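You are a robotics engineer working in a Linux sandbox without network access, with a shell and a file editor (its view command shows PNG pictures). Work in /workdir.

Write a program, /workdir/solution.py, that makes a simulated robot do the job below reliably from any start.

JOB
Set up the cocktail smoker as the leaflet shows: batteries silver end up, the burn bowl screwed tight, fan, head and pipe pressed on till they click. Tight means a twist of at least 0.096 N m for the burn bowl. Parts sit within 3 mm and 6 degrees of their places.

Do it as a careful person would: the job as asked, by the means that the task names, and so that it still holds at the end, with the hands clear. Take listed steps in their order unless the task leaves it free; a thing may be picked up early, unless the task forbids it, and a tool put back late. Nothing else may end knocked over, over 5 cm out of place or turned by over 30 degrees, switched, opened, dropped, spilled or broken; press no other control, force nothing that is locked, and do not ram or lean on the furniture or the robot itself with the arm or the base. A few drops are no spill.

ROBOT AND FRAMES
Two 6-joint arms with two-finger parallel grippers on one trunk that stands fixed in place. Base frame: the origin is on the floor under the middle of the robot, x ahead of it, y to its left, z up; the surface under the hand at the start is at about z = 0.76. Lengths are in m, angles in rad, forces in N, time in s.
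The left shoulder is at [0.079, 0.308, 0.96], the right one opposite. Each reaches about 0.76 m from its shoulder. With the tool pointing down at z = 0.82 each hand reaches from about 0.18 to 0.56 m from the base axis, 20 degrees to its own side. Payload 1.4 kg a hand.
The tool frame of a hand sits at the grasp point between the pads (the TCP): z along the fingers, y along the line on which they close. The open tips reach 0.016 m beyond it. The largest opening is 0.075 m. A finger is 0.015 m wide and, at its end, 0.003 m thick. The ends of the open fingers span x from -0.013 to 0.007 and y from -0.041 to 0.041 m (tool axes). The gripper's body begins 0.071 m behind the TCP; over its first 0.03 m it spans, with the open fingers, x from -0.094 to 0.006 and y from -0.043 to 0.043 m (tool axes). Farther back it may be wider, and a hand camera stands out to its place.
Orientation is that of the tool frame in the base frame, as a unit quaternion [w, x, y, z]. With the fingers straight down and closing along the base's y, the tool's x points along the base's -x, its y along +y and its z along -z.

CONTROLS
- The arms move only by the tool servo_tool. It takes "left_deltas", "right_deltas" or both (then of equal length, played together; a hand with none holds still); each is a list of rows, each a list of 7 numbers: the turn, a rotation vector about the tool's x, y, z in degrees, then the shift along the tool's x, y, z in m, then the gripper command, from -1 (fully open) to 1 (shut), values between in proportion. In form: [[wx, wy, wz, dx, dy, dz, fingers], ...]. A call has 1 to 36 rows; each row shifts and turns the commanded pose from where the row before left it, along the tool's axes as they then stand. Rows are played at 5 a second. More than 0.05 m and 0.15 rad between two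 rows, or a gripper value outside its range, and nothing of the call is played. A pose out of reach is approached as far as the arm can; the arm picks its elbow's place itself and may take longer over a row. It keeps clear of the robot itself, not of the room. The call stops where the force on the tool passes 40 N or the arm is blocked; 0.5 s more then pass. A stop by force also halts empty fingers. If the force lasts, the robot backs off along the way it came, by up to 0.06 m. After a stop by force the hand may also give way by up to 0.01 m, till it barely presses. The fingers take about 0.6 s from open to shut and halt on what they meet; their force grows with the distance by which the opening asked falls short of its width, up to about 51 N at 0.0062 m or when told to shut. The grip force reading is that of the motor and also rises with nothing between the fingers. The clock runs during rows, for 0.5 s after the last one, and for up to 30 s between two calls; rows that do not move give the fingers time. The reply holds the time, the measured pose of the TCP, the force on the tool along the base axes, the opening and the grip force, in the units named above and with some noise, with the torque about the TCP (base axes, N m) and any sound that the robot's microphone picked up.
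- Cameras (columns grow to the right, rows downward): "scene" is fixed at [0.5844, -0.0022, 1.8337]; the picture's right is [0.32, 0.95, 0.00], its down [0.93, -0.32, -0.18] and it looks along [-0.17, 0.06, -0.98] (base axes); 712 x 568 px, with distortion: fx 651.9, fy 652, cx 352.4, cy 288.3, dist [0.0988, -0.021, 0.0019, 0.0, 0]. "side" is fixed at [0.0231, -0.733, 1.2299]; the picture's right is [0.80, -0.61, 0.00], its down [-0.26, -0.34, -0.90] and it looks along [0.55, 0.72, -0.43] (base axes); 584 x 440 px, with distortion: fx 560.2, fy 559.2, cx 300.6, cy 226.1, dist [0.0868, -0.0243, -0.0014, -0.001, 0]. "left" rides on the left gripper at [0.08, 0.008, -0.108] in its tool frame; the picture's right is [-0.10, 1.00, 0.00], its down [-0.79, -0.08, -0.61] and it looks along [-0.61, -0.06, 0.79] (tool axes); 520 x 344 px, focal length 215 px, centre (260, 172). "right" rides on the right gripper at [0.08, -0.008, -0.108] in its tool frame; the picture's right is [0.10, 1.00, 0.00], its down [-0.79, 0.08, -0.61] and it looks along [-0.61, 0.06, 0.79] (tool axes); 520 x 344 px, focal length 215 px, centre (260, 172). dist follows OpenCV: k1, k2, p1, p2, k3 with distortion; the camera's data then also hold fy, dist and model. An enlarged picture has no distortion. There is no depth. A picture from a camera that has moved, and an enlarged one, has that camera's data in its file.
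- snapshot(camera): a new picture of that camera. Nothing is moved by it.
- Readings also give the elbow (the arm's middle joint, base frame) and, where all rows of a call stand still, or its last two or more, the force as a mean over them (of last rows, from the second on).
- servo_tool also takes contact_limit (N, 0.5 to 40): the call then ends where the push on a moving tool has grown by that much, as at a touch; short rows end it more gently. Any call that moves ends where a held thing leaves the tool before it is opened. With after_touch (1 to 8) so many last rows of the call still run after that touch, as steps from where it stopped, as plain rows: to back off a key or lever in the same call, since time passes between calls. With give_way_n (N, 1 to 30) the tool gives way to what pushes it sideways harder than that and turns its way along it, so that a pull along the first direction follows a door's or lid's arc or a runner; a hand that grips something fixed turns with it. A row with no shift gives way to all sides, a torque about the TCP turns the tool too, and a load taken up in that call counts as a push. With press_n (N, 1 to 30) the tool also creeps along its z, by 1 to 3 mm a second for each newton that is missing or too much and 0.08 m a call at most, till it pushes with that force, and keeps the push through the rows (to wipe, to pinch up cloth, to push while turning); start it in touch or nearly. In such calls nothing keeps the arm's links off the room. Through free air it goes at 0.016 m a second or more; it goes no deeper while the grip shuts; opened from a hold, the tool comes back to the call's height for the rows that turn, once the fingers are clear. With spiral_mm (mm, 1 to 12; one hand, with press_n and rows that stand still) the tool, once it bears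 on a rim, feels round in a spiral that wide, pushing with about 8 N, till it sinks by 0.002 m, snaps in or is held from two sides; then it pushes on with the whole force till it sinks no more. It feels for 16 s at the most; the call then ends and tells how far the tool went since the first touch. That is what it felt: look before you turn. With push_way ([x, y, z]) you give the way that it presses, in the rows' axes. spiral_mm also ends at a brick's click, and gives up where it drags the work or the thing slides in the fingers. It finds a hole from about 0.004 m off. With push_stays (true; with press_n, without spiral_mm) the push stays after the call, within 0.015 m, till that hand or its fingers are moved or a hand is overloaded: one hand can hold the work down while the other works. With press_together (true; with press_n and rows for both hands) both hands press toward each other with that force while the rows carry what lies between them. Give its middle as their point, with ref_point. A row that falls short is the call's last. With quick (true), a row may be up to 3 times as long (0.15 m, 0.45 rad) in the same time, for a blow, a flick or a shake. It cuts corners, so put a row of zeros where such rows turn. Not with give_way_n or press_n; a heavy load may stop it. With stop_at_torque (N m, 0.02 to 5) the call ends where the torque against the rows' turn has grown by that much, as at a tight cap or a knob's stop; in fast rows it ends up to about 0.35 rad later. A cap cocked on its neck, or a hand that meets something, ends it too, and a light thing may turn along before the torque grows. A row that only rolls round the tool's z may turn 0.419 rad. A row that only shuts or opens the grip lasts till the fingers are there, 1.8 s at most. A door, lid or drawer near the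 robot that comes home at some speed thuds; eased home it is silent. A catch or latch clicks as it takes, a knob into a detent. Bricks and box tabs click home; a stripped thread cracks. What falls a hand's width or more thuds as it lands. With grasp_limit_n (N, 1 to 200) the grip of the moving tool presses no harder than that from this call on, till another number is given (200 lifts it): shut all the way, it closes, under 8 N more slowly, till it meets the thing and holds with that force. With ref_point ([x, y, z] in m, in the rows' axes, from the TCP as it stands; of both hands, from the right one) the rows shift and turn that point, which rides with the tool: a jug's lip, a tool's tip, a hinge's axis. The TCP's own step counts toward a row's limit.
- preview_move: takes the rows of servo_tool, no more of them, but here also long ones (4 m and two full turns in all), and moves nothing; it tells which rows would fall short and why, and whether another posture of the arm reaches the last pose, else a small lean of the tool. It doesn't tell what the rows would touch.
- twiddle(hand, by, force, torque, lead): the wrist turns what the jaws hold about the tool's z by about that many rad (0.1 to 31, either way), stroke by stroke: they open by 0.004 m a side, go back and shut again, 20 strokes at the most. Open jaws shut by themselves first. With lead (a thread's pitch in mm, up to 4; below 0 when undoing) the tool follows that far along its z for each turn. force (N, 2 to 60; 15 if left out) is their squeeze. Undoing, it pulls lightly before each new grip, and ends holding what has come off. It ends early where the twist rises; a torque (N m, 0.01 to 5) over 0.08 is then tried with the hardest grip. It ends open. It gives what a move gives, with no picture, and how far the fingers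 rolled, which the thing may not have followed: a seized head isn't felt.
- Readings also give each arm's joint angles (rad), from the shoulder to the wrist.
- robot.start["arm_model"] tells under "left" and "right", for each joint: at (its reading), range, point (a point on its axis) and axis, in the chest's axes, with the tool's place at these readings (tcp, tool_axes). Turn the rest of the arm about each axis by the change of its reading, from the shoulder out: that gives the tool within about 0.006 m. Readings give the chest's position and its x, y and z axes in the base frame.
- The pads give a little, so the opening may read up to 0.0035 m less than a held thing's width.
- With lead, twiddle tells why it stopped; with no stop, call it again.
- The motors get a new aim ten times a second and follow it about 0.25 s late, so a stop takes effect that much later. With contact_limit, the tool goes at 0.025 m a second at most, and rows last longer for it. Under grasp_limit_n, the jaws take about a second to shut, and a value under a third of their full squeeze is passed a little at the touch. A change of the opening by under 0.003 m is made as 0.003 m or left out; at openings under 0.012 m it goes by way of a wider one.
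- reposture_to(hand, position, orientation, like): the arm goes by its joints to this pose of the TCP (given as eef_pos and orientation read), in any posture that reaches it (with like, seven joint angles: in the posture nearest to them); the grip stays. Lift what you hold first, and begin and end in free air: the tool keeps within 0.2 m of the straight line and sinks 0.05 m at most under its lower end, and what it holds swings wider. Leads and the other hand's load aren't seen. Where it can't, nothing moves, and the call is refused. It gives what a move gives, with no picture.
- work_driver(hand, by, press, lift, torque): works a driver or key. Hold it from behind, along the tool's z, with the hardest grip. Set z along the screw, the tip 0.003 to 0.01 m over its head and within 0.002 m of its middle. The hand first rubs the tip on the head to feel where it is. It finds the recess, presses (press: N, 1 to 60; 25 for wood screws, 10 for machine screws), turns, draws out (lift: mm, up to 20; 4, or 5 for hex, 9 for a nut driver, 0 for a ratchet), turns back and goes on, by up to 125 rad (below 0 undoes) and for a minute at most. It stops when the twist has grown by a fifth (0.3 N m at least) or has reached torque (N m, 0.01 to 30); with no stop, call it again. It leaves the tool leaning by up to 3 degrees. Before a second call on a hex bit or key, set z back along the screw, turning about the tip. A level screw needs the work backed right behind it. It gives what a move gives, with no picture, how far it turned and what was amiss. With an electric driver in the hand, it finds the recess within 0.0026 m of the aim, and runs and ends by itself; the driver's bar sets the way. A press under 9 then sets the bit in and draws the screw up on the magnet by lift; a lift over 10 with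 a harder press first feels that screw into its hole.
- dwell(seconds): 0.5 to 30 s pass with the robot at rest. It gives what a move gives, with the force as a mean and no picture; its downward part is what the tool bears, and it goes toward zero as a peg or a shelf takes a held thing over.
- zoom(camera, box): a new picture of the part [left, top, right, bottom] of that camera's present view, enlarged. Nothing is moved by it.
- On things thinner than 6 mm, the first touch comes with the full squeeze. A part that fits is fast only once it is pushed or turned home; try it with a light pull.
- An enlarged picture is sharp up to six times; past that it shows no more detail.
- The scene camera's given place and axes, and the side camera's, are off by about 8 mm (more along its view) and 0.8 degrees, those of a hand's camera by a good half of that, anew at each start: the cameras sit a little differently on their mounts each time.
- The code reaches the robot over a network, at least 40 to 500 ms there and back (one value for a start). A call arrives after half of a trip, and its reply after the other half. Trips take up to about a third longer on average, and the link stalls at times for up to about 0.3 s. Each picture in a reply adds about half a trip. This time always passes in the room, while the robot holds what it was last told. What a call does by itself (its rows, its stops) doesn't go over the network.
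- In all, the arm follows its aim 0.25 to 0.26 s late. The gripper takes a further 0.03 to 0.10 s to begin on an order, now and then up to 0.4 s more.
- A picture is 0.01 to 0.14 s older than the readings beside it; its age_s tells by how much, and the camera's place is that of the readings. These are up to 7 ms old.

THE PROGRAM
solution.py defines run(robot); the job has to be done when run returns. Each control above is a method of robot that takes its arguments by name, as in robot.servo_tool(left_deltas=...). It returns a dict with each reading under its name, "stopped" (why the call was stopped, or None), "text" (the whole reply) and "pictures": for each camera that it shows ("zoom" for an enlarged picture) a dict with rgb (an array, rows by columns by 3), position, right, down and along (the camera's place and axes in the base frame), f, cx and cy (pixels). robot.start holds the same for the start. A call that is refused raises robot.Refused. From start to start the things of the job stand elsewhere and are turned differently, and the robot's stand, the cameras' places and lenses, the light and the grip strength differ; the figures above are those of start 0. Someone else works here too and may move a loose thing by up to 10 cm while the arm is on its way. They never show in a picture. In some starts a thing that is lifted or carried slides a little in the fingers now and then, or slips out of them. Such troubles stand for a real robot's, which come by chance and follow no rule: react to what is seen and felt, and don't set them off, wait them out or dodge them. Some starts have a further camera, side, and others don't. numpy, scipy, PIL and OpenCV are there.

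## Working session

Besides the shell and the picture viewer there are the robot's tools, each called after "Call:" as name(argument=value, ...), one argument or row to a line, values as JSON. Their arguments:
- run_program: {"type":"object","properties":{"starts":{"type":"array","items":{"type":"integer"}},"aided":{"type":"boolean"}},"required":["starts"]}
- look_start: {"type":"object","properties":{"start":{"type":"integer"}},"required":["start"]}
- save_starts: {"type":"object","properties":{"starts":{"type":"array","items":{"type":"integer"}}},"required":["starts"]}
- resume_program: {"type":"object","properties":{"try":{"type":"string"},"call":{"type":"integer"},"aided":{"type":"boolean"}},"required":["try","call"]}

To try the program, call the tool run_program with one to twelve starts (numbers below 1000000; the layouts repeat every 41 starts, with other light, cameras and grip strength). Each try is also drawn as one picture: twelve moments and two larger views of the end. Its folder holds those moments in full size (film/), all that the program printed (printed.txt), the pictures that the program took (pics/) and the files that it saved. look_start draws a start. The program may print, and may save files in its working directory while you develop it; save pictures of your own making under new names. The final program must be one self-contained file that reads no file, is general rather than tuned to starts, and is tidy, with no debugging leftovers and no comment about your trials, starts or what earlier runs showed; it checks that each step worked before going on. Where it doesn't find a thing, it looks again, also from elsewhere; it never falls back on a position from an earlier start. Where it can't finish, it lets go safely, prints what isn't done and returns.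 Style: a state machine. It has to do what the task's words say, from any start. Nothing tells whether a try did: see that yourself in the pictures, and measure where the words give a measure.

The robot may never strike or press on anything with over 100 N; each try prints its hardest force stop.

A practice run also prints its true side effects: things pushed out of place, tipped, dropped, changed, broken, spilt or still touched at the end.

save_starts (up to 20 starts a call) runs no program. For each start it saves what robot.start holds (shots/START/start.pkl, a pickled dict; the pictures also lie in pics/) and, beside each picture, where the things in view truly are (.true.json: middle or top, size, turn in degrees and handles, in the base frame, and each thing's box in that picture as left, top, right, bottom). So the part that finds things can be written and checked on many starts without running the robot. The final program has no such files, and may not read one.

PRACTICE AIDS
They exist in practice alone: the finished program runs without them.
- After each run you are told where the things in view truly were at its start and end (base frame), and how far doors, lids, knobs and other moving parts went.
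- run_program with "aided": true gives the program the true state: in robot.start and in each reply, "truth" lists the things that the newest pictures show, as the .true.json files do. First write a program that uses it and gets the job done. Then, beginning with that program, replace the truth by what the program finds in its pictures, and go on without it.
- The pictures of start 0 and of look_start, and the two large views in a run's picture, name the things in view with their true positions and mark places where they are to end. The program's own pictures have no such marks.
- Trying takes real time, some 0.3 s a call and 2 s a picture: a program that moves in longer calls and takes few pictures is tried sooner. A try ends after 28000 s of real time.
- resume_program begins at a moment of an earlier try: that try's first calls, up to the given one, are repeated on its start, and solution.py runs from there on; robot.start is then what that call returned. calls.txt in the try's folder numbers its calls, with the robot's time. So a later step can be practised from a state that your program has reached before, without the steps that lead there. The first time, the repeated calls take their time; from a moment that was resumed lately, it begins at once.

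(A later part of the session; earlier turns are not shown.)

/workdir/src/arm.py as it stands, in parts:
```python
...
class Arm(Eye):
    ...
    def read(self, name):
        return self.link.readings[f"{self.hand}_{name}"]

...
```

View /workdir/runs/052_start140/film.png

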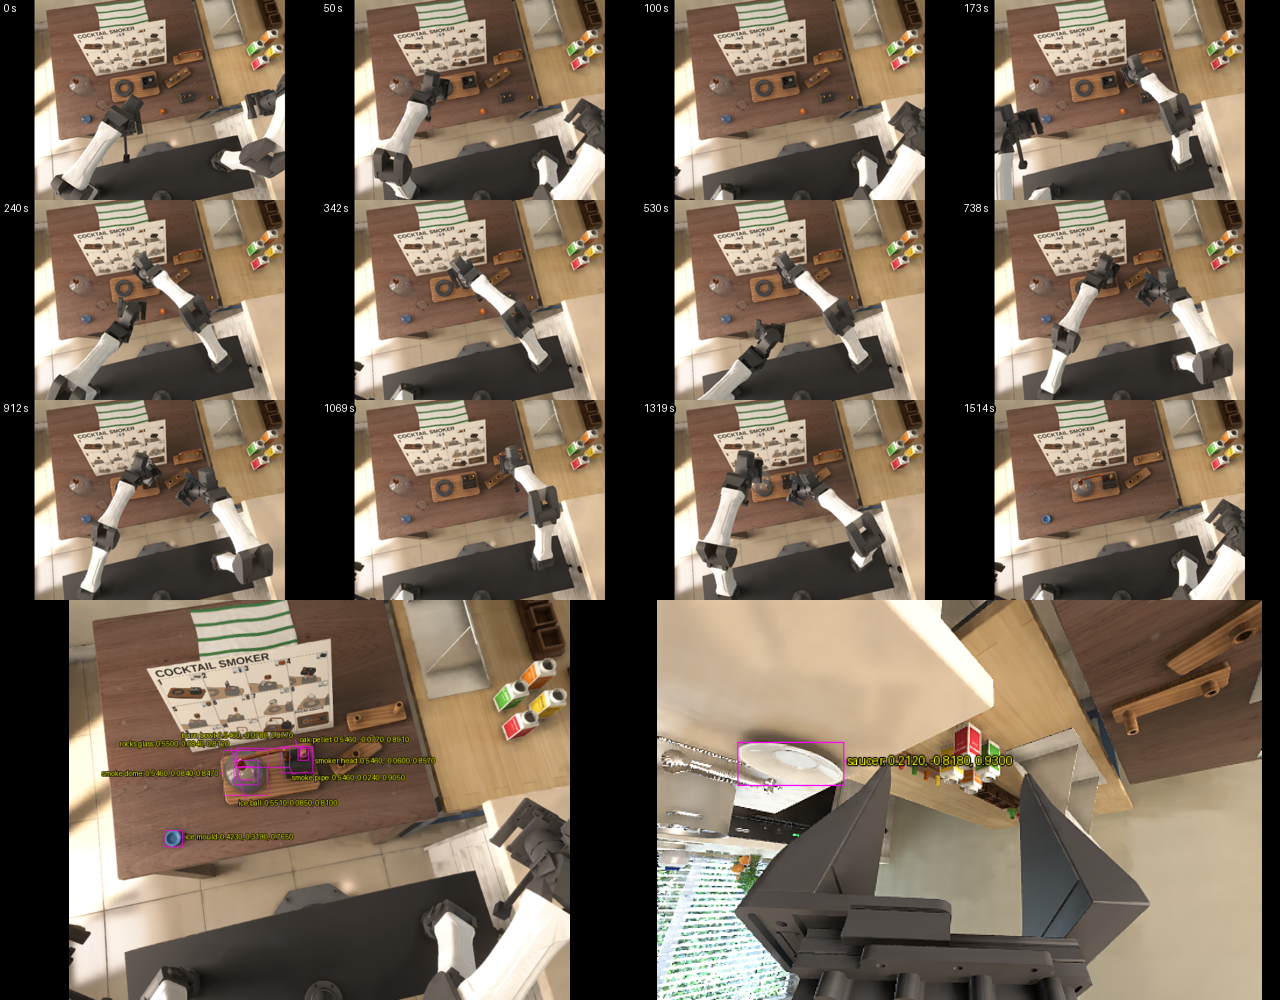

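```bash
cd /workdir && cat > tmp/p1.py <<'E'
import glob,re,numpy as np
for d in sorted(glob.glob('runs/0[345][0-9]_start*')):
    if d<'runs/037': continue
    try: s=open(d+'/log.txt').read()
    except: continue
    m=re.findall(r"== check \['pipe'\].*?locate pipe (\S+).*?goal \[(.*?) deg \| (.*?) mm",s,re.S)
    n=re.findall(r"== check \['dome'\].*?locate dome (\S+).*?goal \[(.*?) deg \| (.*?) mm",s,re.S)
    h=re.findall(r"== check \['head'\].*?locate head (\S+).*?goal \[(.*?) deg \| (.*?) mm",s,re.S)
    if not m or not n or not h: continue
    p=re.findall(r"== press \['pipe'\](.*?)==",s,re.S)
    pl=re.findall(r"play \[(\S+) (\S+) (\S+) deg \| (\S+) (\S+) (\S+) mm\].*?M \[(\S+),",p[-1])
    print(d[5:],'dome',n[-1][0],'(%s)'%n[-1][2],'head yaw',h[-1][1].split()[2],'pipe',m[-1][0],'[%s|%s]'%m[-1][1:],len(p),'z',[x[5] for x in pl[:3]],'M',[x[6] for x in pl[:3]])
E
python tmp/p1.py | sed "s/['\,]//g"
```

```text
037_start13 dome 0.66 (0.3 -0.6 -0.9) head yaw 1.5 pipe 0.78 [0.3 0.2 1.0|-0.3 -0.0 0.2] 1 z [0.1 -0.9 -2.4] M [-0.15 -0.15 -0.21]
037_start17 dome 0.71 (-0.4 -0.7 -0.7) head yaw 1.0 pipe 0.73 [-0.7 -0.7 -0.9|-0.2 1.3 -1.0] 1 z [-1.5 -3.4 -5.2] M [-0.08 -0.04 -0.07]
037_start41 dome 0.75 (-0.4 -0.8 -0.3) head yaw 1.1 pipe 0.75 [-0.1 0.2 0.8|-0.5 -0.7 -0.5] 1 z [0.1 -1.7 -3.7] M [-0.05 -0.03 -0.03]
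037_start42 dome 0.73 (1.5 -2.2 0.2) head yaw 1.0 pipe 0.78 [0.3 -0.5 0.1|-0.3 1.2 -0.3] 1 z [-0.4 -1.6 -3.5] M [-0.05 -0.12 -0.18]
038_start18 dome 0.68 (0.1 -0.7 -0.5) head yaw 1.8 pipe 0.73 [-0.9 0.0 0.0|-0.2 -0.8 -0.2] 1 z [-0.1 -2.3 -4.2] M [-0.02 -0.07 -0.03]
038_start43 dome 0.73 (-0.7 -1.3 -0.0) head yaw 0.8 pipe 0.73 [0.9 0.1 0.2|-0.5 1.0 -0.3] 1 z [-0.2 -1.7 -3.5] M [-0.12 -0.07 -0.14]
038_start44 dome 0.72 (-1.1 -0.3 -0.0) head yaw 0.9 pipe 0.73 [0.4 0.2 0.2|-0.5 0.5 -0.5] 1 z [-2.9 -4.8 -6.8] M [-0.07 0.02 -0.08]
038_start47 dome 0.67 (0.2 -0.9 -0.1) head yaw 1.0 pipe 0.78 [-0.5 -1.8 -1.5|0.6 1.5 -2.0] 1 z [-1.0 -2.4 -3.8] M [-0.08 -0.1 -0.11]
038_start50 dome 0.73 (-1.0 0.2 0.0) head yaw 0.2 pipe 0.76 [1.0 -0.1 0.9|-0.5 0.0 0.2] 1 z [0.3 -1.3 -2.4] M [-0.04 -0.13 -0.15]
039_start45 dome 0.67 (-0.0 -1.0 -0.3) head yaw 0.0 pipe 0.78 [1.2 -0.3 -0.1|-0.5 1.3 -0.1] 1 z [1.0 -0.2 -2.2] M [-0.12 -0.13 -0.04]
039_start48 dome 0.71 (-1.0 0.5 -0.2) head yaw 0.4 pipe 0.82 [0.2 -0.4 -0.0|-0.8 0.1 -0.6] 1 z [-1.0 -2.2 -2.8] M [-0.05 -0.12 -0.09]
039_start49 dome 0.70 (-1.2 0.3 0.0) head yaw 1.7 pipe 0.76 [1.6 -0.1 -0.8|-0.7 2.2 -0.3] 1 z [0.2 -0.7 -2.3] M [-0.02 -0.05 -0.06]
039_start51 dome 0.64 (-0.4 -1.4 0.9) head yaw 1.6 pipe 0.77 [1.2 -0.6 -0.2|-0.4 1.5 -0.2] 1 z [-0.1 -0.8 -1.8] M [-0.03 -0.01 -0.14]
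039_start52 dome 0.72 (-0.6 -0.5 -0.6) head yaw 0.3 pipe 0.80 [0.2 0.4 0.8|-1.5 -0.3 0.8] 1 z [-1.1 -2.6 -3.8] M [-0.13 -0.13 -0.14]
039_start53 dome 0.69 (-1.3 -1.1 -0.2) head yaw 1.2 pipe 0.74 [0.2 -0.2 1.3|-0.7 -0.3 -0.1] 1 z [-0.9 -2.3 -4.0] M [-0.18 -0.18 -0.2]
039_start54 dome 0.70 (-1.3 -1.4 0.2) head yaw 0.6 pipe 0.77 [0.8 0.1 1.3|-0.4 -0.2 0.4] 1 z [0.4 -0.8 -1.7] M [-0.09 -0.13 -0.15]
039_start55 dome 0.70 (-1.0 -0.8 -0.5) head yaw 0.4 pipe 0.79 [1.4 -0.3 -0.5|-1.4 0.7 -0.3] 1 z [-0.5 -2.6 -4.3] M [-0.11 -0.17 -0.16]
039_start56 dome 0.74 (0.3 -0.7 0.2) head yaw 0.8 pipe 0.83 [0.1 -0.1 0.2|-1.4 0.0 0.0] 1 z [0.1 -1.5 -3.3] M [-0.05 -0.01 -0.09]
039_start57 dome 0.65 (-1.5 -0.6 1.2) head yaw 1.1 pipe 0.79 [0.1 -0.8 -0.4|-0.0 1.2 -1.5] 1 z [-1.0 -2.3 -3.6] M [-0.07 -0.05 -0.14]
039_start59 dome 0.71 (-0.6 -0.3 -0.3) head yaw 0.5 pipe 0.79 [0.9 -0.3 -0.0|-0.2 0.9 -0.0] 1 z [0.5 -0.8 -2.4] M [-0.04 -0.06 0.0]
042_start51 dome 0.73 (-0.8 -0.6 0.1) head yaw 0.4 pipe 0.76 [1.1 -0.5 -0.2|-0.3 1.3 -0.2] 1 z [0.8 -0.9 -2.1] M [0.04 -0.01 -0.11]
042_start58 dome 0.70 (0.5 -1.5 -0.3) head yaw 0.8 pipe 0.75 [-0.3 0.1 1.0|-0.9 -0.7 0.0] 1 z [-1.3 -2.7 -4.5] M [-0.04 -0.08 -0.09]
042_start60 dome 0.69 (-0.4 -0.3 0.3) head yaw 1.2 pipe 0.76 [0.5 -0.0 0.1|-0.5 1.0 0.2] 1 z [-0.6 -2.2 -3.2] M [-0.02 -0.12 -0.1]
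042_start82 dome 0.72 (-1.0 -0.7 -0.1) head yaw 0.3 pipe 0.79 [0.1 -1.5 -2.2|0.4 2.9 -1.4] 1 z [-1.0 -3.1 -4.9] M [-0.03 -0.11 -0.12]
042_start83 dome 0.72 (0.1 -1.5 0.3) head yaw 1.2 pipe 0.75 [1.0 0.6 0.1|-0.9 1.0 0.5] 1 z [0.2 -1.6 -2.7] M [-0.02 -0.04 -0.08]
042_start84 dome 0.65 (-0.5 0.1 -0.1) head yaw 1.3 pipe 0.75 [0.3 -0.2 0.2|-0.3 0.1 -0.5] 1 z [-0.7 -2.0 -4.0] M [-0.07 -0.02 -0.05]
042_start85 dome 0.72 (0.5 -2.1 0.0) head yaw 1.1 pipe 0.78 [0.4 0.3 1.1|-1.6 -0.6 0.5] 1 z [-1.2 -3.7 -5.8] M [-0.07 -0.11 -0.05]
042_start86 dome 0.71 (-0.8 -1.4 0.1) head yaw 0.0 pipe 0.74 [0.5 0.0 1.3|-0.5 -0.1 0.1] 1 z [-1.0 -2.5 -3.8] M [-0.1 -0.07 -0.15]
042_start87 dome 0.66 (0.7 0.0 -0.6) head yaw 0.4 pipe 0.74 [1.0 -0.1 0.4|-0.1 0.3 -0.5] 1 z [-1.5 -3.8 -5.1] M [-0.06 -0.09 -0.16]
042_start88 dome 0.74 (0.7 -2.0 0.3) head yaw 1.0 pipe 0.77 [0.5 0.2 -0.3|-1.5 0.8 -0.8] 1 z [-0.2 -2.0 -3.6] M [-0.04 -0.02 -0.07]
042_start89 dome 0.67 (-0.5 -1.9 1.2) head yaw 0.9 pipe 0.77 [-0.4 -0.1 0.8|-0.6 -0.6 -0.5] 1 z [-0.5 -1.9 -2.8] M [-0.07 -0.12 -0.16]
043_start100 dome 0.71 (-0.5 -1.2 -0.3) head yaw 0.6 pipe 0.73 [1.0 -0.1 0.1|-0.5 1.1 -0.4] 1 z [-1.2 -2.8 -3.8] M [-0.13 -0.18 -0.11]
043_start101 dome 0.72 (0.3 -1.2 0.1) head yaw 0.2 pipe 0.76 [1.0 -0.0 0.6|-0.2 0.7 0.3] 1 z [-1.2 -2.5 -3.7] M [-0.08 -0.13 -0.15]
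043_start90 dome 0.74 (-1.8 -0.9 0.1) head yaw 0.5 pipe 0.74 [1.2 -0.3 0.2|-0.7 1.4 -0.6] 1 z [-0.7 -2.3 -3.9] M [-0.03 -0.08 -0.13]
043_start91 dome 0.70 (-0.4 0.8 0.6) head yaw 0.0 pipe 0.75 [1.1 -0.5 0.1|-0.4 0.9 -0.1] 1 z [0.6 -0.8 -2.1] M [-0.07 -0.09 -0.06]
043_start92 dome 0.68 (0.1 -2.2 0.9) head yaw 0.9 pipe 0.77 [1.8 -0.4 0.3|-0.3 1.3 0.3] 1 z [0.6 -0.5 -1.7] M [-0.05 -0.17 -0.14]
043_start93 dome 0.71 (-0.7 -0.5 -0.3) head yaw 0.2 pipe 0.78 [0.5 -0.2 1.1|-0.0 0.9 -0.0] 1 z [-1.4 -3.0 -4.4] M [-0.07 -0.12 -0.19]
043_start94 dome 0.64 (0.4 -0.3 0.8) head yaw 1.2 pipe 0.72 [0.7 -0.1 0.2|-0.3 0.6 0.0] 1 z [0.3 -1.2 -2.4] M [-0.07 -0.08 -0.13]
043_start95 dome 0.73 (-0.6 -1.0 -0.4) head yaw 0.8 pipe 0.74 [0.5 -0.6 0.6|-0.2 0.2 -0.3] 1 z [0.0 -1.2 -2.2] M [-0.1 -0.17 -0.19]
043_start96 dome 0.74 (-0.6 0.6 -0.4) head yaw 0.9 pipe 0.75 [0.4 0.6 -0.3|-1.7 1.2 0.7] 1 z [-0.3 -1.9 -3.9] M [-0.09 -0.09 -0.12]
043_start97 dome 0.65 (-1.9 2.7 1.1) head yaw 1.4 pipe 0.80 [-0.4 0.3 0.2|-0.7 0.0 0.2] 1 z [-0.7 -2.5 -4.1] M [-0.01 -0.09 -0.14]
043_start98 dome 0.71 (-0.8 -1.3 0.7) head yaw 1.1 pipe 0.78 [-0.4 0.0 0.0|-1.6 0.5 0.8] 1 z [-0.5 -2.1 -3.4] M [-0.06 -0.13 -0.15]
043_start99 dome 0.70 (-0.7 -1.0 -0.5) head yaw 1.2 pipe 0.81 [-0.5 0.1 0.9|-0.6 -0.7 -0.3] 1 z [-0.9 -2.9 -5.4] M [-0.03 -0.03 -0.06]
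045_start64 dome 0.69 (0.6 -1.6 1.1) head yaw 0.6 pipe 0.37 [-3.1 -0.5 5.0|3.1 -8.8 -10.0] 4 z [-7.3 -13.7 -15.8] M [0.02 0.21 0.17]
049_start103 dome 0.76 (0.2 -0.5 -0.3) head yaw 0.8 pipe 0.73 [0.7 0.1 0.8|-0.4 0.6 0.1] 1 z [-0.2 -2.2 -3.4] M [-0.1 -0.1 -0.16]
049_start104 dome 0.69 (0.6 -1.7 0.3) head yaw 1.5 pipe 0.76 [-0.6 -1.8 -1.7|1.1 1.7 -1.9] 1 z [-1.0 -2.8 -4.8] M [-0.04 -0.03 -0.08]
049_start105 dome 0.74 (-0.3 -1.5 0.7) head yaw 1.2 pipe 0.76 [-0.5 0.2 0.5|-0.7 -0.1 -0.2] 1 z [-0.9 -2.6 -4.5] M [-0.05 -0.11 -0.1]
049_start106 dome 0.68 (-1.1 -0.7 -0.2) head yaw 0.0 pipe 0.73 [-0.1 -0.2 0.8|-0.4 -0.2 -0.1] 2 z [-0.4 -2.2 -4.3] M [-0.06 -0.16 -0.19]
049_start107 dome 0.70 (-0.5 -1.1 -0.1) head yaw 0.9 pipe 0.74 [0.6 -0.1 0.9|-0.6 0.4 -0.1] 1 z [-1.2 -2.9 -5.4] M [-0.05 -0.08 -0.14]
049_start65 dome 0.70 (1.6 -1.3 -0.1) head yaw 0.5 pipe 0.77 [0.6 0.7 0.1|-1.8 0.4 0.6] 1 z [10.5 -3.2 0.7] M [-0.1 -0.06 -0.15]
049_start66 dome 0.73 (1.1 -2.1 0.2) head yaw -0.1 pipe 0.77 [0.7 0.0 0.9|-0.3 0.7 0.3] 1 z [-1.3 0.8 2.0] M [-0.1 -0.12 0.08]
049_start67 dome 0.70 (-0.4 -1.3 0.3) head yaw 1.2 pipe 0.74 [0.5 0.2 0.9|-0.4 0.7 0.2] 1 z [-0.8 -3.1 -4.4] M [-0.07 -0.14 -0.15]
049_start68 dome 0.67 (-0.4 -1.4 -0.5) head yaw 1.2 pipe 0.76 [-0.1 -0.2 0.5|-0.6 1.0 -0.1] 1 z [-0.5 -2.5 -3.9] M [-0.09 -0.07 -0.14]
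049_start69 dome 0.68 (-0.2 -0.5 0.3) head yaw 1.5 pipe 0.80 [0.4 -0.6 -0.8|-0.6 2.2 -0.4] 1 z [-0.4 -2.2 -3.8] M [-0.06 -0.07 -0.06]
049_start70 dome 0.73 (-0.9 -1.4 -0.0) head yaw 0.9 pipe 0.79 [-0.8 0.4 1.3|-1.1 -1.0 0.1] 1 z [-0.4 -1.8 -2.8] M [-0.08 -0.17 -0.19]
051_start123 dome 0.66 (1.6 -0.9 0.3) head yaw 0.1 pipe 0.77 [-0.0 0.3 0.3|-1.4 0.1 0.1] 1 z [-1.0 -2.9 -4.4] M [-0.02 -0.04 -0.11]
051_start124 dome 0.67 (0.7 -0.1 -0.7) head yaw 1.2 pipe 0.74 [-0.2 -0.0 0.9|-0.4 0.3 0.0] 1 z [-0.3 -1.7 -4.1] M [-0.07 -0.09 -0.1]
051_start125 dome 0.74 (-0.2 -1.1 -0.2) head yaw 0.3 pipe 0.76 [0.8 -0.2 0.5|0.0 0.3 -0.2] 1 z [0.8 -0.8 -2.5] M [-0.01 -0.1 -0.05]
051_start126 dome 0.68 (0.3 -1.8 -0.2) head yaw -0.5 pipe 0.71 [-1.2 0.3 -0.1|-0.5 -1.4 -0.5] 1 z [0.3 -1.1 -2.9] M [-0.02 -0.04 -0.06]
051_start128 dome 0.71 (-0.3 -1.4 -0.5) head yaw 0.9 pipe 0.74 [0.7 -0.1 0.2|-0.3 0.1 -0.8] 1 z [-0.4 -2.0 -4.1] M [-0.01 -0.09 -0.1]
051_start130 dome 0.77 (-0.4 -1.5 0.2) head yaw 0.1 pipe 0.72 [-0.1 0.6 1.2|-1.1 -0.8 0.1] 1 z [-0.6 -2.1 -2.6] M [-0.14 -0.16 -0.21]
051_start133 dome 0.64 (-0.9 -0.3 -1.6) head yaw 1.0 pipe 0.77 [2.0 -0.3 0.2|-0.3 1.7 0.2] 1 z [0.5 -0.5 -2.1] M [-0.16 -0.1 -0.1]
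051_start134 dome 0.70 (-0.6 -1.2 -0.1) head yaw 1.4 pipe 0.70 [1.5 0.5 0.1|-0.8 1.2 0.1] 1 z [-0.1 -1.4 -2.8] M [-0.05 -0.09 -0.04]
052_start127 dome 0.72 (-0.4 -1.7 0.3) head yaw 0.7 pipe 0.80 [0.8 -0.2 0.7|-0.5 0.2 0.0] 1 z [0.2 -1.0 -2.9] M [-0.1 -0.14 -0.09]
052_start129 dome 0.73 (-0.7 -1.4 0.1) head yaw 0.2 pipe 0.78 [0.3 0.5 0.2|-1.3 0.2 -0.6] 1 z [-0.2 -1.5 -2.9] M [-0.04 -0.11 -0.08]
052_start131 dome 0.70 (-2.0 1.8 0.5) head yaw 2.1 pipe 0.75 [1.2 0.0 0.3|-0.6 1.1 -0.5] 1 z [0.2 -0.8 -2.0] M [-0.15 -0.09 -0.07]
052_start132 dome 0.67 (-0.2 -1.0 -0.5) head yaw 0.3 pipe 0.79 [-0.0 -0.1 1.0|-1.3 -0.5 0.3] 1 z [-1.7 -3.0 -4.8] M [-0.01 -0.13 -0.16]
052_start135 dome 0.71 (-0.4 -0.6 0.8) head yaw 0.7 pipe 0.74 [0.9 -0.5 0.1|-0.5 1.0 -0.3] 1 z [0.1 -1.5 -2.5] M [-0.11 -0.13 -0.18]
052_start136 dome 0.69 (0.1 -1.4 -0.0) head yaw 0.6 pipe 0.80 [-0.0 -0.2 0.3|-1.1 -0.0 -0.3] 1 z [-0.0 -1.1 -1.9] M [0.01 -0.07 -0.03]
052_start137 dome 0.70 (1.5 -2.7 0.3) head yaw 0.4 pipe 0.64 [0.3 -2.2 -0.8|1.3 0.6 -1.6] 1 z [-0.6 -2.6 -4.3] M [-0.09 -0.12 -0.14]
052_start138 dome 0.67 (1.8 -1.7 1.0) head yaw 0.2 pipe 0.73 [0.0 -0.0 1.2|-0.7 -0.7 -0.2] 2 z [-0.8 -2.0 -3.7] M [-0.02 -0.07 -0.08]
052_start139 dome 0.68 (-1.3 0.0 0.8) head yaw 1.5 pipe 0.81 [-0.2 0.1 0.3|-0.9 -0.0 -0.6] 1 z [-0.9 -2.6 -4.0] M [-0.05 -0.09 -0.09]
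052_start140 dome 0.57 (-2.4 -0.3 -1.2) head yaw 1.2 pipe 0.68 [-0.0 0.5 3.6|-1.4 -2.9 0.9] 1 z [7.1 2.8 -5.0] M [0.28 0.48 -0.08]
052_start141 dome 0.74 (-0.8 -1.1 0.4) head yaw 1.4 pipe 0.81 [0.9 -0.5 0.0|-0.2 0.9 -0.2] 1 z [0.1 -1.3 -2.5] M [-0.01 -0.03 -0.05]
052_start142 dome 0.65 (0.9 -1.8 0.4) head yaw 0.3 pipe 0.79 [0.4 0.4 0.8|-1.3 -0.5 0.5] 1 z [0.3 -1.2 -2.6] M [-0.07 -0.06 -0.15]
```

```bash
cd /workdir && sed -n 1,12p src/things.py; grep -n "def dome_shape" -A24 src/things.py; grep -n "def head_shape" -A24 src/things.py; grep -n "def board_shape" -A24 src/things.py; awk '$1>=730 && $1<=737 || $1>=785' runs/052_start140/trace.txt | cut -c1-250; ls runs/052_start140 | grep ck_ | sort -t_ -k2 -n | tail -8 | tr '\n' ' '; cat tools/ck.sh; ls runs/*/views.pkl
```

```text
# ---------------------------------------------------------------- the things; origins lie in the middle of the foot

UNIT_X, UNIT_TOP, RING_X, DECK, MOTOR_X, MOTOR_TOP = 82, 73.7, -62, 18.6, 94, 80.5
CELL_X, CELL_Y, SOCKET_X, STUD_X, LID = 62.6, 10.2, -24.5, 18, 29.3
RACK_TOP, LEG_X, BAR_Z, SHORT_LEG, BEND, TUBE = 14, 60.2, 75.5, 29.6, 18.2, 4.8


def board_shape():
    s = Shape()
    s.plate(135, 72, 18, DECK, 3, (30, 16, 4))
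166:def dome_shape():
167-    s = Shape()
168-    a = np.linspace(0.08, 1.25, 12)
169-    r, z = 54.8 * np.cos(a), 65.5 + 47 * np.sin(a)
170-    s.lathe(0, 54.8, np.linspace(3, 65, 14))
171-    s.lathe(0, r, z, slope=np.arctan2(54.8 * np.sin(a), 47 * np.cos(a)))
172-    s.rim(circle(54.8, 40), (0, 0, 0), (0, -90), "outline")
173-    s.boss(0, 12, 110, 130, WARM)
174-    s.rim(circle(7.2, 20), (0, 0, 130), (135, 90), "any")
175-    s.solid(np.vstack([circle(55, 16)[0]] + [circle(u, 16)[0] + v * UP for u, v in zip(r[::3], z[::3])]), clear=True)
176-    return s
177-
178-
179-def leaflet_shape():
180-    """Only its bulk, in the board's axes: it stands behind the board like a tent."""
181-    s = Shape()
182-    s.solid(np.vstack([corners((-222, 224), (92, 250), [0]), corners((-222, 224), (155, 190), [295])]))
183-    return s
184-
185-
186-def fixtures_shape():
187-    """Bulk of the robot's base plate and of what stands to the right of the table, in the base frame."""
188-    s = Shape()
189-    for block in (((-200, 190), (-480, 480), (0, 855)), ((-500, 350), (-900, -470), (0, 930)),
190-                  ((350, 1200), (-900, -540), (0, 930)), ((580, 1200), (-900, -480), (0, 1060))):
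96:def head_shape():
97-    s = Shape()
98-    s.rim(oblong(38, 27, 1, (20, 14, 0)), (0, 0, 0), (0, -90), "outline", GREY)
99-    s.rim(oblong(34.6, 23.6, 1, (20, 14, 0)), (0, 0, 0), (-180, -90), "any")
100-    s.uprights(0, 38, 27, np.linspace(2, 23, 8), GREY)
101-    s.rim(oblong(36.9, 26.1, 3, (20, 14, 0)), (0, 0, LID), (0, 90), "outline", GREY, 3.3)
102-    s.solid(np.vstack([corners((-38, 38), (-27, 27), (0, 24)), corners((-34, 34), (-23, 23), [LID - 0.3])]))
103-    s.boss(SOCKET_X, 9, LID, 44.8, WARM)
104-    s.lathe(STUD_X, 4.8, np.linspace(LID + 1, 35.5, 4), GOLD)
105-    s.rim(circle(4.05, 16), (STUD_X, 0, 38.1), (30, 90), "outline", GOLD)
106-    s.rim(circle(4.8, 16), (STUD_X, 0, LID), (0, 90), "both", GOLD)
107-    s.prism(circle(4.2, 12)[0], (STUD_X, 0), LID, 38.1)
108-    return s
109-
110-
111-def bowl_shape():
112-    s = Shape()
113-    s.lathe(0, 13.45, np.linspace(13, 25, 12), GOLD)
114-    s.lathe(0, np.linspace(10.1, 11.2, 6), np.linspace(1, 10.5, 6), GOLD)
115-    s.rim(circle(13.45, 36), (0, 0, 26.1), (0, 90), "outline", GOLD)
116-    s.rim(circle(13.45, 18), (0, 0, 26.1), (0, 90), "both")
117-    s.rim(circle(13.45, 36), (0, 0, 11.8), (0, -60), "any")
118-    s.rim(circle(11.2, 36), (0, 0, 10.1), (-6, -60), "both")
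119-    s.rim(circle(10.05, 28), (0, 0, 0), (0, -90), "outline", GOLD)
120-    s.rim(circle(10.05, 20), (0, 0, 0), (0, -90), "both")
10:def board_shape():
11-    s = Shape()
12-    s.plate(135, 72, 18, DECK, 3, (30, 16, 4))
13-    s.rim(oblong(38.1, 27.2, 2.5, (18, 13, 0)), (UNIT_X, 0, DECK), (0, 90), "both", GREY)
14-    s.uprights(UNIT_X, 38.1, 27.2, np.linspace(DECK + 3, UNIT_TOP - 3, 16), GREY, 2)
15-    s.prism(corners((-37.6, 37.6), (-26.8, 26.8), [0]), (UNIT_X, 0), 0, UNIT_TOP - 0.4)
16-    for r, out, count in ((51.1, 0, 60), (25.5, 180, 40)):
17-        s.rim(circle(r, count), (RING_X, 0, DECK), (out, 90), "both", GREY)
18-        s.rim(circle(r, count), (RING_X, 0, 25.1), (out, 90), "outline", GREY, 3.5)
19-    return s
20-
21-
22-def works_shape():
23-    """What shows of the motor unit's top until the head is on."""
24-    s = Shape()
25-    s.rim(oblong(38.1, 27.2, 2.5, (18, 13, 0)), (UNIT_X, 0, UNIT_TOP), (0, 90), "outline", GREY, 2)
26-    s.rim(oblong(31.8, 20.2, 1, (18, 13, 0)), (UNIT_X, 0, 79.5), (20, 90), "outline", GREY)
27-    for xs, ys in (((-33, 33), (19.5, 22)), ((-33, 33), (-22, -19.5)), ((30.5, 33), (-22, 22)), ((-33, -30.5), (-22, 22))):
28-        s.prism(corners(xs, ys, [0]), (UNIT_X, 0), 70, 78.8)
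29-    s.rim(circle(9.1, 28), (MOTOR_X, 0, MOTOR_TOP), (0, 90), "any")
30-    s.lathe(MOTOR_X, 2.47, np.linspace(82, 89, 5))
31-    s.prism(circle(2.5, 8)[0], (MOTOR_X, 0), 70, 90.5)
32-    for y in (CELL_Y, -CELL_Y):
33-        s.rim(circle(9.6, 20), (CELL_X, y, 76.4), (0, 90), "any", (1, 1, 1))
34-    return s
735 insert left 10 part [-0.2 -0.0 70.4 deg | -0.4 -0.5 -2.5 mm] lag [-3. 12.  5. -4. -6. -7.] way [-1  1  1 -1 -1  1] sag [  1.  -9. -15. -12.   1. -10.] F [-0.4, 0.2, -0.8] M [-0.01, -0.04, -0.06] w 23.4
736 release left 3 part  lag [  0.   3.  -6.  -1.  -2. -10.] way [0 0 0 0 0 0] sag [  1.   2. -14.   4.  -1.  -9.] F [0.1, -0.5, 0.4] M [-0.02, 0.0, -0.02] w 32.4
737 release left 7 part  lag [ -0. -12. -12.   9.  -1.  -8.] way [ 0 -1 -1  1  0  0] sag [  1.   2. -14.   4.  -1.  -9.] F [0.1, -0.7, -1.6] M [-0.03, -0.02, -0.05] w 32.4
790 align left 11 part [0.2 -0.0 0.1 deg | -0.1 0.7 25.5 mm] lag [  5.   5.  15. -23.   6. -18.] way [ 1  1  1 -1  1 -1] sag [ -0.  -8.   5. -19.   3. -14.] F [0.6, -0.9, 0.7] M [0.0, 0.03, -0.03] w 9.0
791 align left 11 part [-0.0 0.1 -0.1 deg | -0.2 0.4 24.8 mm] lag [  5.   5.  15. -25.   9. -16.] way [ 1  1  1 -1  1 -1] sag [ -0.  -9.   6. -19.   2. -14.] F [-0.6, 0.2, 0.0] M [-0.02, 0.03, 0.0] w 9.0
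797 insert left 10 part [0.0 0.4 -0.1 deg | 0.0 -0.8 10.2 mm] lag [  3.  20.  16.   2. -10.  -6.] way [ 1  1  1 -1  1 -1] sag [ -0.  -9.   7. -20.   3. -13.] F [0.3, 0.4, 1.9] M [0.03, 0.02, 0.01] w 9.0
798 insert left 6 part [0.8 0.3 0.2 deg | -1.9 2.5 9.7 mm] lag [ -3.  17.  21. -31. -12.   2.] way [-1  1  1 -1 -1  1] sag [ -0.  -9.   7. -20.   3. -13.] F [-1.1, 0.7, 1.6] M [0.09, 0.13, -0.08] w 9.0
799 press left 6 part [0.7 0.2 -0.7 deg | 2.7 1.7 7.1 mm] lag [  0.  39.  35.  11. -59.  22.] way [-1  1  1 -1 -1  1] sag [ -0.  -9.   7. -20.   3. -13.] F [-1.0, 1.5, 4.7] M [0.28, 0.04, -0.04] w 9.0
800 press left 6 part [0.5 0.9 -2.4 deg | 5.7 2.7 2.8 mm] lag [  8.  59.  41.  64. -96.  65.] way [-1  1  1 -1 -1  1] sag [ -0.  -9.   7. -20.   3. -13.] F [0.3, 1.9, 7.3] M [0.48, 0.0, -0.12] w 9.0
801 press left 6 part [-0.1 -1.0 -1.1 deg | 5.9 0.5 -5.0 mm] lag [  21.   80.   52.   96. -148.   35.] way [-1  1  1 -1 -1  1] sag [ -0.  -9.   7. -20.   3. -13.] F [-1.1, 5.3, 11.7] M [-0.08, 0.08, -0.16] w 8.7
802 press left 6 part [-0.2 -1.3 -1.1 deg | 6.8 -0.1 -7.0 mm] lag [  30.  105.   64.  133. -201.   45.] way [-1  1  1 -1 -1  1] sag [ -0.  -9.   7. -20.   3. -13.] F [-0.8, 6.4, 14.6] M [-0.11, 0.04, -0.15] w 8.7
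803 press left 6 part [-0.5 -1.9 -0.3 deg | 6.3 -2.2 -10.6 mm] lag [  39.  130.   76.  161. -260.   38.] way [-1  1  1 -1 -1  1] sag [ -0.  -9.   7. -20.   3. -13.] F [-4.5, 9.9, 19.9] M [-0.33, -0.01, -0.13] w 9.0
804 press left 7 part [0.6 -1.7 1.2 deg | -1.0 2.8 -2.5 mm] lag [  3.   4.   3.   4.  -5. -33.] way [-1  1  1 -1 -1  1] sag [ -0.  -9.   7. -20.   3. -13.] F [-2.8, 1.6, 0.6] M [-0.31, -0.08, -0.01] w 9.0
805 press left 4 part [0.7 -2.1 1.6 deg | -2.1 3.4 -1.5 mm] lag [ -2. -24.  -2. -11.  -4. -15.] way [-1 -1 -1  1 -1  1] sag [ -0.  -9.   7. -20.   3. -13.] F [-0.5, -0.2, -2.6] M [-0.03, -0.09, 0.06] w 9.0
806 release left 3 part  lag [ -4. -12.   8.  -6.  -6.  -6.] way [0 0 0 0 0 0] sag [ -4. -10.   6.   2. -11.  -6.] F [0.0, -0.8, -1.6] M [-0.02, -0.05, 0.01] w 18.0
807 release left 7 part  lag [  2. -21.  21.  -8.  -1.  -6.] way [ 1 -1  1  1  1  1] sag [ -4. -10.   6.   2. -11.  -6.] F [1.9, -2.0, 0.1] M [-0.03, 0.02, 0.02] w 18.0
808 check left 3 part  lag [  3. -15.  10.  -7.   1.  -9.] way [ 1 -1  1  1  1  1] sag [ -4. -10.   6.   2. -11.  -6.] F [1.7, -1.6, -1.1] M [0.03, -0.01, -0.01] w 75.0
ck_710.pkl ck_737.pkl ck_746.pkl ck_756.pkl ck_770.pkl ck_798.pkl ck_807.pkl ck_816.pkl #!/bin/bash
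# tools/ck.sh RUN CALL [extra files]: dev build that resumes from a checkpoint
cd /workdir; r=$1; c=$2; shift 2
python -c "
import base64,zlib
print('RESUME=%r'%base64.b64encode(zlib.compress(open('runs/$r/ck_$c.pkl','rb').read())).decode())" > tmp/ck.py
tools/mk.sh exp/dev.py tmp/ck.py "$@"
runs/011_start2/views.pkl
runs/012_start0/views.pkl
runs/014_start0/views.pkl
runs/015_start0/views.pkl
runs/015_start2/views.pkl
runs/016_start2/views.pkl
runs/017_start2/views.pkl
runs/018_start1/views.pkl
runs/019_start1/views.pkl
runs/020_start1/views.pkl
runs/021_start1/views.pkl
runs/025_start4/views.pkl
runs/032_start10/views.pkl
runs/036_start13/views.pkl
runs/040_start51/views.pkl
runs/041_start51/views.pkl
runs/046_start61/views.pkl
runs/047_start63/views.pkl
runs/048_start62/views.pkl
runs/050_start102/views.pkl
runs/_stand/views.pkl
```

```bash
cd /workdir && sed -n "/^== align \['second battery'\]/,/^== approach \['fan'\]/p" runs/052_start131/log.txt | cut -c1-330;  sed -n "/^== insert \['first battery'\]/,/^== approach \['second/p" runs/052_start131/log.txt | cut -c1-200; sed -n "/^== insert \['pipe'\]/,/^== finish/p" runs/052_start138/log.txt | cut -c1-200
```

```text
== align ['second battery'] t 285.5 real 702 call 160
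  set board [532.86  87.2  761.15] -86.8
  locate second battery 0.81 147 moved [-0.3 0.2 0.1 deg | -0.1 0.1 0.9 mm] goal [-0.6 -0.2 49.9 deg | -0.2 -2.6 55.2 mm] 2
  settle True [-0.03  0.19  0.08]
  locate second battery 0.81 156 moved [0.1 -0.0 -0.0 deg | -2.4 1.0 -0.1 mm] goal [-0.0 -0.0 50.3 deg | -2.5 -1.2 39.6 mm] 2
  settle True [ 0.22 -0.03 -1.54]
  locate second battery 0.81 156 moved [-0.1 -0.1 0.2 deg | -0.2 -0.1 -0.2 mm] goal [0.1 0.0 50.4 deg | 0.0 0.0 37.9 mm] 2
== insert ['second battery'] t 315.8 real 776 call 185
    play [-0.3 -0.0 50.5 deg | 0.3 -1.1 23.2 mm] F [0.94 0.82 1.27] M [0.0, 0.02, 0.03] w 12.6
    play [-0.0 0.0 50.5 deg | -0.3 0.0 5.7 mm] F [-0.7  0.1  3.8] M [-0.03, 0.06, -0.02] w 12.8
== press ['second battery'] t 324.5 real 790 call 187
    play [-0.2 -0.1 50.6 deg | 0.1 -0.6 4.0 mm] F [-1.18 -0.27  8.04] M [-0.01, -0.03, -0.02] w 12.8
    play [-0.3 -0.2 50.7 deg | 0.8 -1.1 2.9 mm] F [-2.8  -1.31 10.  ] M [-0.05, -0.11, -0.06] w 12.8
    play [-0.3 -0.1 50.7 deg | 1.1 -1.6 1.3 mm] F [-2.97 -1.58 13.66] M [-0.04, -0.18, -0.06] w 12.8
   !! right stopped in row 4 (right hand): the force on the tool passed its limit at 42 N (the readings are from after the stop); the commanded pose is now the measured one ['stopped in row 4 (right hand): the force on the tool passed its limit at 42 N (the readings are from after the stop); the commanded pose is now the measure
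    play [0.1 -0.2 50.7 deg | -0.6 -0.7 -1.5 mm] F [-0.3 -0.7  1.8] M [0.05, -0.03, -0.02] w 12.8
    play [-0.4 0.0 50.7 deg | 0.6 -0.5 -1.9 mm] F [-3.7 -2.1 -0.3] M [0.02, -0.05, -0.03] w 13.0
    play [-0.5 0.1 50.8 deg | -0.4 -0.9 2.1 mm] F [ 1.3  0.1 -0.7] M [-0.04, 0.01, -0.02] w 13.0
== release ['second battery'] t 336.3 real 823 call 193
  grip (22.2, 200) 22.0 0.0
== check ['second battery'] t 340.0 real 830 call 195
  grip (75.0,) 75.1 0.0
  locate second battery 0.69 92 moved [0.3 -0.0 -0.0 deg | 0.6 -0.0 -0.3 mm] goal [0.3 -0.0 -0.0 deg | 0.6 -0.0 -0.3 mm] 2
== approach ['fan'] t 342.0 real 844 call 204
== insert ['first battery'] t 225.7 real 593 call 131
    play [-0.5 0.2 61.1 deg | 0.8 -0.5 20.4 mm] F [1.66 1.22 0.82] M [0.07, 0.05, 0.01] w 13.0
    play [-0.0 0.0 60.9 deg | -2.4 -1.5 2.1 mm] F [0.6 0.3 0.8] M [0.0, 0.05, -0.01] w 13.0
== press ['first battery'] t 234.5 real 606 call 133
    play [-0.0 0.0 60.9 deg | -1.9 -1.4 0.5 mm] F [-1.13 -0.43  5.67] M [0.05, -0.01, 0.01] w 13.0
    play [-0.2 -0.1 60.9 deg | -1.5 -2.2 -0.8 mm] F [-1.58 -1.4   8.85] M [0.02, -0.05, -0.02] w 13.0
    play [0.3 0.1 60.9 deg | -2.7 -0.5 2.2 mm] F [ 2.6 -0.2  3.7] M [-0.05, 0.09, 0.05] w 13.0
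    play [0.2 0.0 60.8 deg | -3.0 -0.8 5.5 mm] F [-0.3 -1.2 -1.7] M [0.03, -0.02, 0.01] w 13.0
== release ['first battery'] t 242.3 real 624 call 137
  grip (22.2, 200) 22.0 0.1
== check ['first battery'] t 245.9 real 630 call 139
  grip (75.0,) 74.9 0.0
  locate first battery 0.75 113 moved [-0.3 -0.3 -0.0 deg | 0.5 -0.3 -0.6 mm] goal [-0.3 -0.3 -0.0 deg | 0.5 -0.3 -0.6 mm] 2
== approach ['second battery'] t 247.7 real 643 call 148
== insert ['pipe'] t 1041.7 real 2298 call 695
    play [0.1 0.2 0.1 deg | 0.8 1.0 13.9 mm] F [-0.92 -0.68  1.97] M [0.09, 0.02, 0.11] w 9.0
  locate pipe 0.78 180 moved [0.1 0.1 0.1 deg | -0.3 0.2 0.5 mm] goal [0.3 0.3 0.1 deg | 0.5 1.2 14.4 mm] 2
    play [2.0 -0.3 0.8 deg | 1.4 6.4 14.0 mm] F [-0.1  0.1  4.7] M [0.0, 0.14, -0.04] w 9.0
== press ['pipe'] t 1048.5 real 2324 call 705
    play [2.1 -0.7 0.3 deg | 5.5 5.8 10.8 mm] F [-1.35  1.4   6.56] M [-0.02, 0.12, 0.0] w 9.0
    play [1.9 -0.8 -0.0 deg | 6.8 4.9 9.1 mm] F [-1.85  3.83 10.05] M [-0.11, 0.13, -0.08] w 9.0
    play [1.7 -1.5 -0.2 deg | 7.6 5.8 7.2 mm] F [-0.32  4.62 14.45] M [-0.08, 0.16, 0.04] w 9.0
    play [1.6 -1.8 -0.2 deg | 8.3 6.3 5.0 mm] F [-0.68  6.78 16.52] M [-0.13, 0.1, 0.09] w 9.0
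    play [1.5 -2.1 -0.2 deg | 8.7 6.8 2.8 mm] F [ 0.54  8.76 20.79] M [-0.12, 0.15, -0.02] w 9.0
    play [0.7 -2.2 -0.9 deg | 10.4 5.1 -6.1 mm] F [-0.11 10.62 21.97] M [-0.15, -0.12, -0.08] w 9.0
    play [0.0 -1.8 -0.9 deg | 9.5 2.8 -11.5 mm] F [ 0.32 11.18 25.69] M [-0.1, -0.18, -0.04] w 9.0
   !! left stopped in row 6 (left hand): the arm was blocked; the commanded pose is now the measured one ['stopped in row 6 (left hand): the arm was blocked; the commanded pose is now the measured one
    play [4.0 -1.1 0.4 deg | 6.4 12.5 5.3 mm] F [-0.69 12.59 29.25] M [-0.05, -0.19, 0.01] w 9.0
    play [1.0 -2.2 -0.5 deg | 5.9 8.4 4.3 mm] F [-3.5  2.9  3.2] M [-0.14, -0.14, -0.03] w 9.0
    play [-0.4 -2.8 -1.1 deg | 6.6 7.6 5.5 mm] F [-0.1  1.8 -1.5] M [-0.03, -0.09, 0.0] w 9.0
    play [-2.6 -1.2 -1.7 deg | 5.1 -1.4 16.9 mm] F [ 0.7 -0.5 -0.8] M [-0.08, 0.02, 0.02] w 9.0
== align ['pipe'] t 1070.3 real 2429 call 716
  set board [516.56   0.77 760.29] -95.3
  locate pipe 0.72 212 moved [-3.6 3.6 4.5 deg | -4.4 -7.9 1.6 mm] goal [-6.2 2.6 3.2 deg | -2.8 -7.4 18.8 mm] 2
  settle False [-6.27 -1.78 -8.43]
  locate pipe 0.76 206 moved [-0.9 -0.2 -0.5 deg | 0.3 -1.6 -0.6 mm] goal [-4.2 -0.2 -2.2 deg | 2.7 -7.0 24.5 mm] 2
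  settle False [-6.75 -2.16 -6.64]
  locate pipe 0.75 206 moved [-0.1 0.4 -0.0 deg | 1.7 -1.0 -0.0 mm] goal [-3.4 0.3 -1.9 deg | 4.4 -7.8 24.9 mm] 2
  settle False [-6.26 -0.33 -7.69]
  locate pipe 0.77 205 moved [-0.5 -0.1 0.1 deg | -1.5 0.3 -0.2 mm] goal [-3.7 -0.2 -1.8 deg | 1.8 -6.1 25.2 mm] 2
  settle False [-7.37 -2.59 -8.05]
  locate pipe 0.76 204 moved [0.4 0.5 -0.2 deg | 1.5 -0.8 0.3 mm] goal [-2.9 0.5 -1.7 deg | -0.1 -5.0 23.5 mm] 2
  settle False [-6.17 -0.43 -9.2 ]
== insert ['pipe'] t 1130.2 real 2656 call 766
    play [-3.5 0.0 -1.9 deg | 1.2 -8.0 14.8 mm] F [-1.08  1.64  0.18] M [0.03, -0.07, 0.0] w 9.0
  locate pipe 0.75 190 moved [0.2 -0.5 0.4 deg | -2.2 1.4 1.5 mm] goal [-3.3 -0.4 -1.5 deg | -0.9 -6.4 16.2 mm] 2
    play [-6.3 0.2 -3.4 deg | 1.5 -13.2 17.5 mm] F [-1.2  1.  -1.3] M [-0.04, 0.0, -0.03] w 9.0
== align ['pipe'] t 1135.9 real 2681 call 776
  set board [518.05   1.86 760.07] -95.1
  locate pipe 0.78 202 moved [-0.1 -0.0 0.5 deg | -1.6 1.5 0.3 mm] goal [-6.4 0.2 -3.1 deg | 1.2 -12.9 17.7 mm] 2
  settle False [-5.45 -1.43 -7.44]
  locate pipe 0.77 207 moved [-0.7 -0.0 -0.1 deg | -0.2 -0.8 -0.3 mm] goal [-4.1 0.2 -1.9 deg | 2.7 -8.9 22.3 mm] 2
  settle False [-7.07 -0.9  -8.52]
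  locate pipe 0.77 207 moved [-0.3 -0.2 -0.2 deg | 0.8 -0.7 0.0 mm] goal [-3.7 -0.0 -2.1 deg | 3.8 -8.5 23.9 mm] 2
  settle False [-6.19 -1.09 -7.01]
  locate pipe 0.78 192 moved [-0.1 -0.5 0.0 deg | -0.3 0.1 0.2 mm] goal [-3.4 -0.5 -1.8 deg | 2.5 -7.2 24.5 mm] 2
  settle False [-6.72 -1.44 -8.53]
  locate pipe 0.76 193 moved [-0.4 0.4 0.1 deg | -0.1 -0.2 -0.3 mm] goal [-3.7 0.6 -1.3 deg | -0.7 -6.1 23.9 mm] 2
  settle False [-6.79 -1.04 -7.45]
== insert ['pipe'] t 1193.6 real 2889 call 822
    play [-3.1 -0.2 -1.5 deg | -0.4 -7.2 15.0 mm] F [-0.7   0.22  1.62] M [0.03, 0.06, -0.02] w 9.0
  locate pipe 0.74 195 moved [3.0 0.8 0.8 deg | -1.1 3.0 1.6 mm] goal [-0.1 0.5 -0.7 deg | -1.4 -4.0 16.5 mm] 2
    play [-5.7 0.0 -2.4 deg | -2.9 -10.0 17.2 mm] F [-1.2  0.8 -1.4] M [-0.03, -0.04, 0.01] w 9.0
== carry ['pipe'] t 1199.6 real 2915 call 832
== align ['pipe'] t 1203.7 real 2927 call 834
  set board [517.37  -0.01 760.59] -95.2
  locate pipe 0.75 225 moved [2.2 0.4 0.8 deg | -0.4 3.1 0.4 mm] goal [-1.5 0.8 -0.6 deg | -3.3 -3.6 23.9 mm] 2
  settle True [-0.39 -0.23 -1.12]
  locate pipe 0.77 218 moved [0.5 0.1 -0.1 deg | -0.2 0.7 0.6 mm] goal [0.3 0.2 -0.1 deg | 1.3 1.9 24.0 mm] 2
== insert ['pipe'] t 1214.9 real 2962 call 850
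    play [0.3 1.0 -0.2 deg | 0.4 -0.2 10.8 mm] F [0.29 0.21 1.4 ] M [-0.01, -0.07, 0.05] w 9.0
    play [-0.1 0.5 0.3 deg | -1.3 0.7 1.6 mm] F [-1.   0.9  1.3] M [0.03, 0.04, -0.01] w 9.0
== press ['pipe'] t 1220.1 real 2980 call 852
    play [-0.3 -0.2 -0.1 deg | 2.3 -0.9 -0.8 mm] F [-1.83  1.93  5.73] M [-0.02, 0.15, -0.12] w 9.0
    play [-0.0 -0.3 -0.2 deg | 3.5 -1.0 -2.0 mm] F [-0.89  3.4   9.43] M [-0.07, 0.13, -0.04] w 9.0
    play [0.0 -0.7 -0.3 deg | 4.3 -0.6 -3.7 mm] F [-1.66  4.44 13.28] M [-0.08, 0.17, -0.02] w 9.0
    play [0.1 -0.8 -0.5 deg | 5.1 -0.9 -5.4 mm] F [-1.57  7.18 16.38] M [-0.08, 0.11, 0.01] w 9.0
   !! left None ['heard: snap']
    play [-0.3 -0.6 -0.6 deg | 5.1 -2.1 -7.4 mm] F [-3.22  8.19 20.51] M [-0.01, -0.03, 0.02] w 9.0
    play [0.6 -0.5 0.6 deg | -0.8 2.8 -0.0 mm] F [-1.1 -0.1  0.5] M [-0.01, -0.06, 0.0] w 9.0
    play [0.6 -0.7 0.7 deg | -1.2 3.2 0.7 mm] F [-0.4  0.3 -1.7] M [0.03, -0.15, 0.02] w 9.0
== release ['pipe'] t 1232.3 real 3042 call 859
  grip (17.9, 200) 17.9 0.1
== check ['pipe'] t 1235.4 real 3047 call 861
  grip (75.0,) 75.0 0.2
  locate pipe 0.73 263 moved [0.0 -0.0 1.2 deg | -0.7 -0.7 -0.2 mm] goal [0.0 -0.0 1.2 deg | -0.7 -0.7 -0.2 mm] 2
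== finish [] t 1237.0 real 3054 call 870
```

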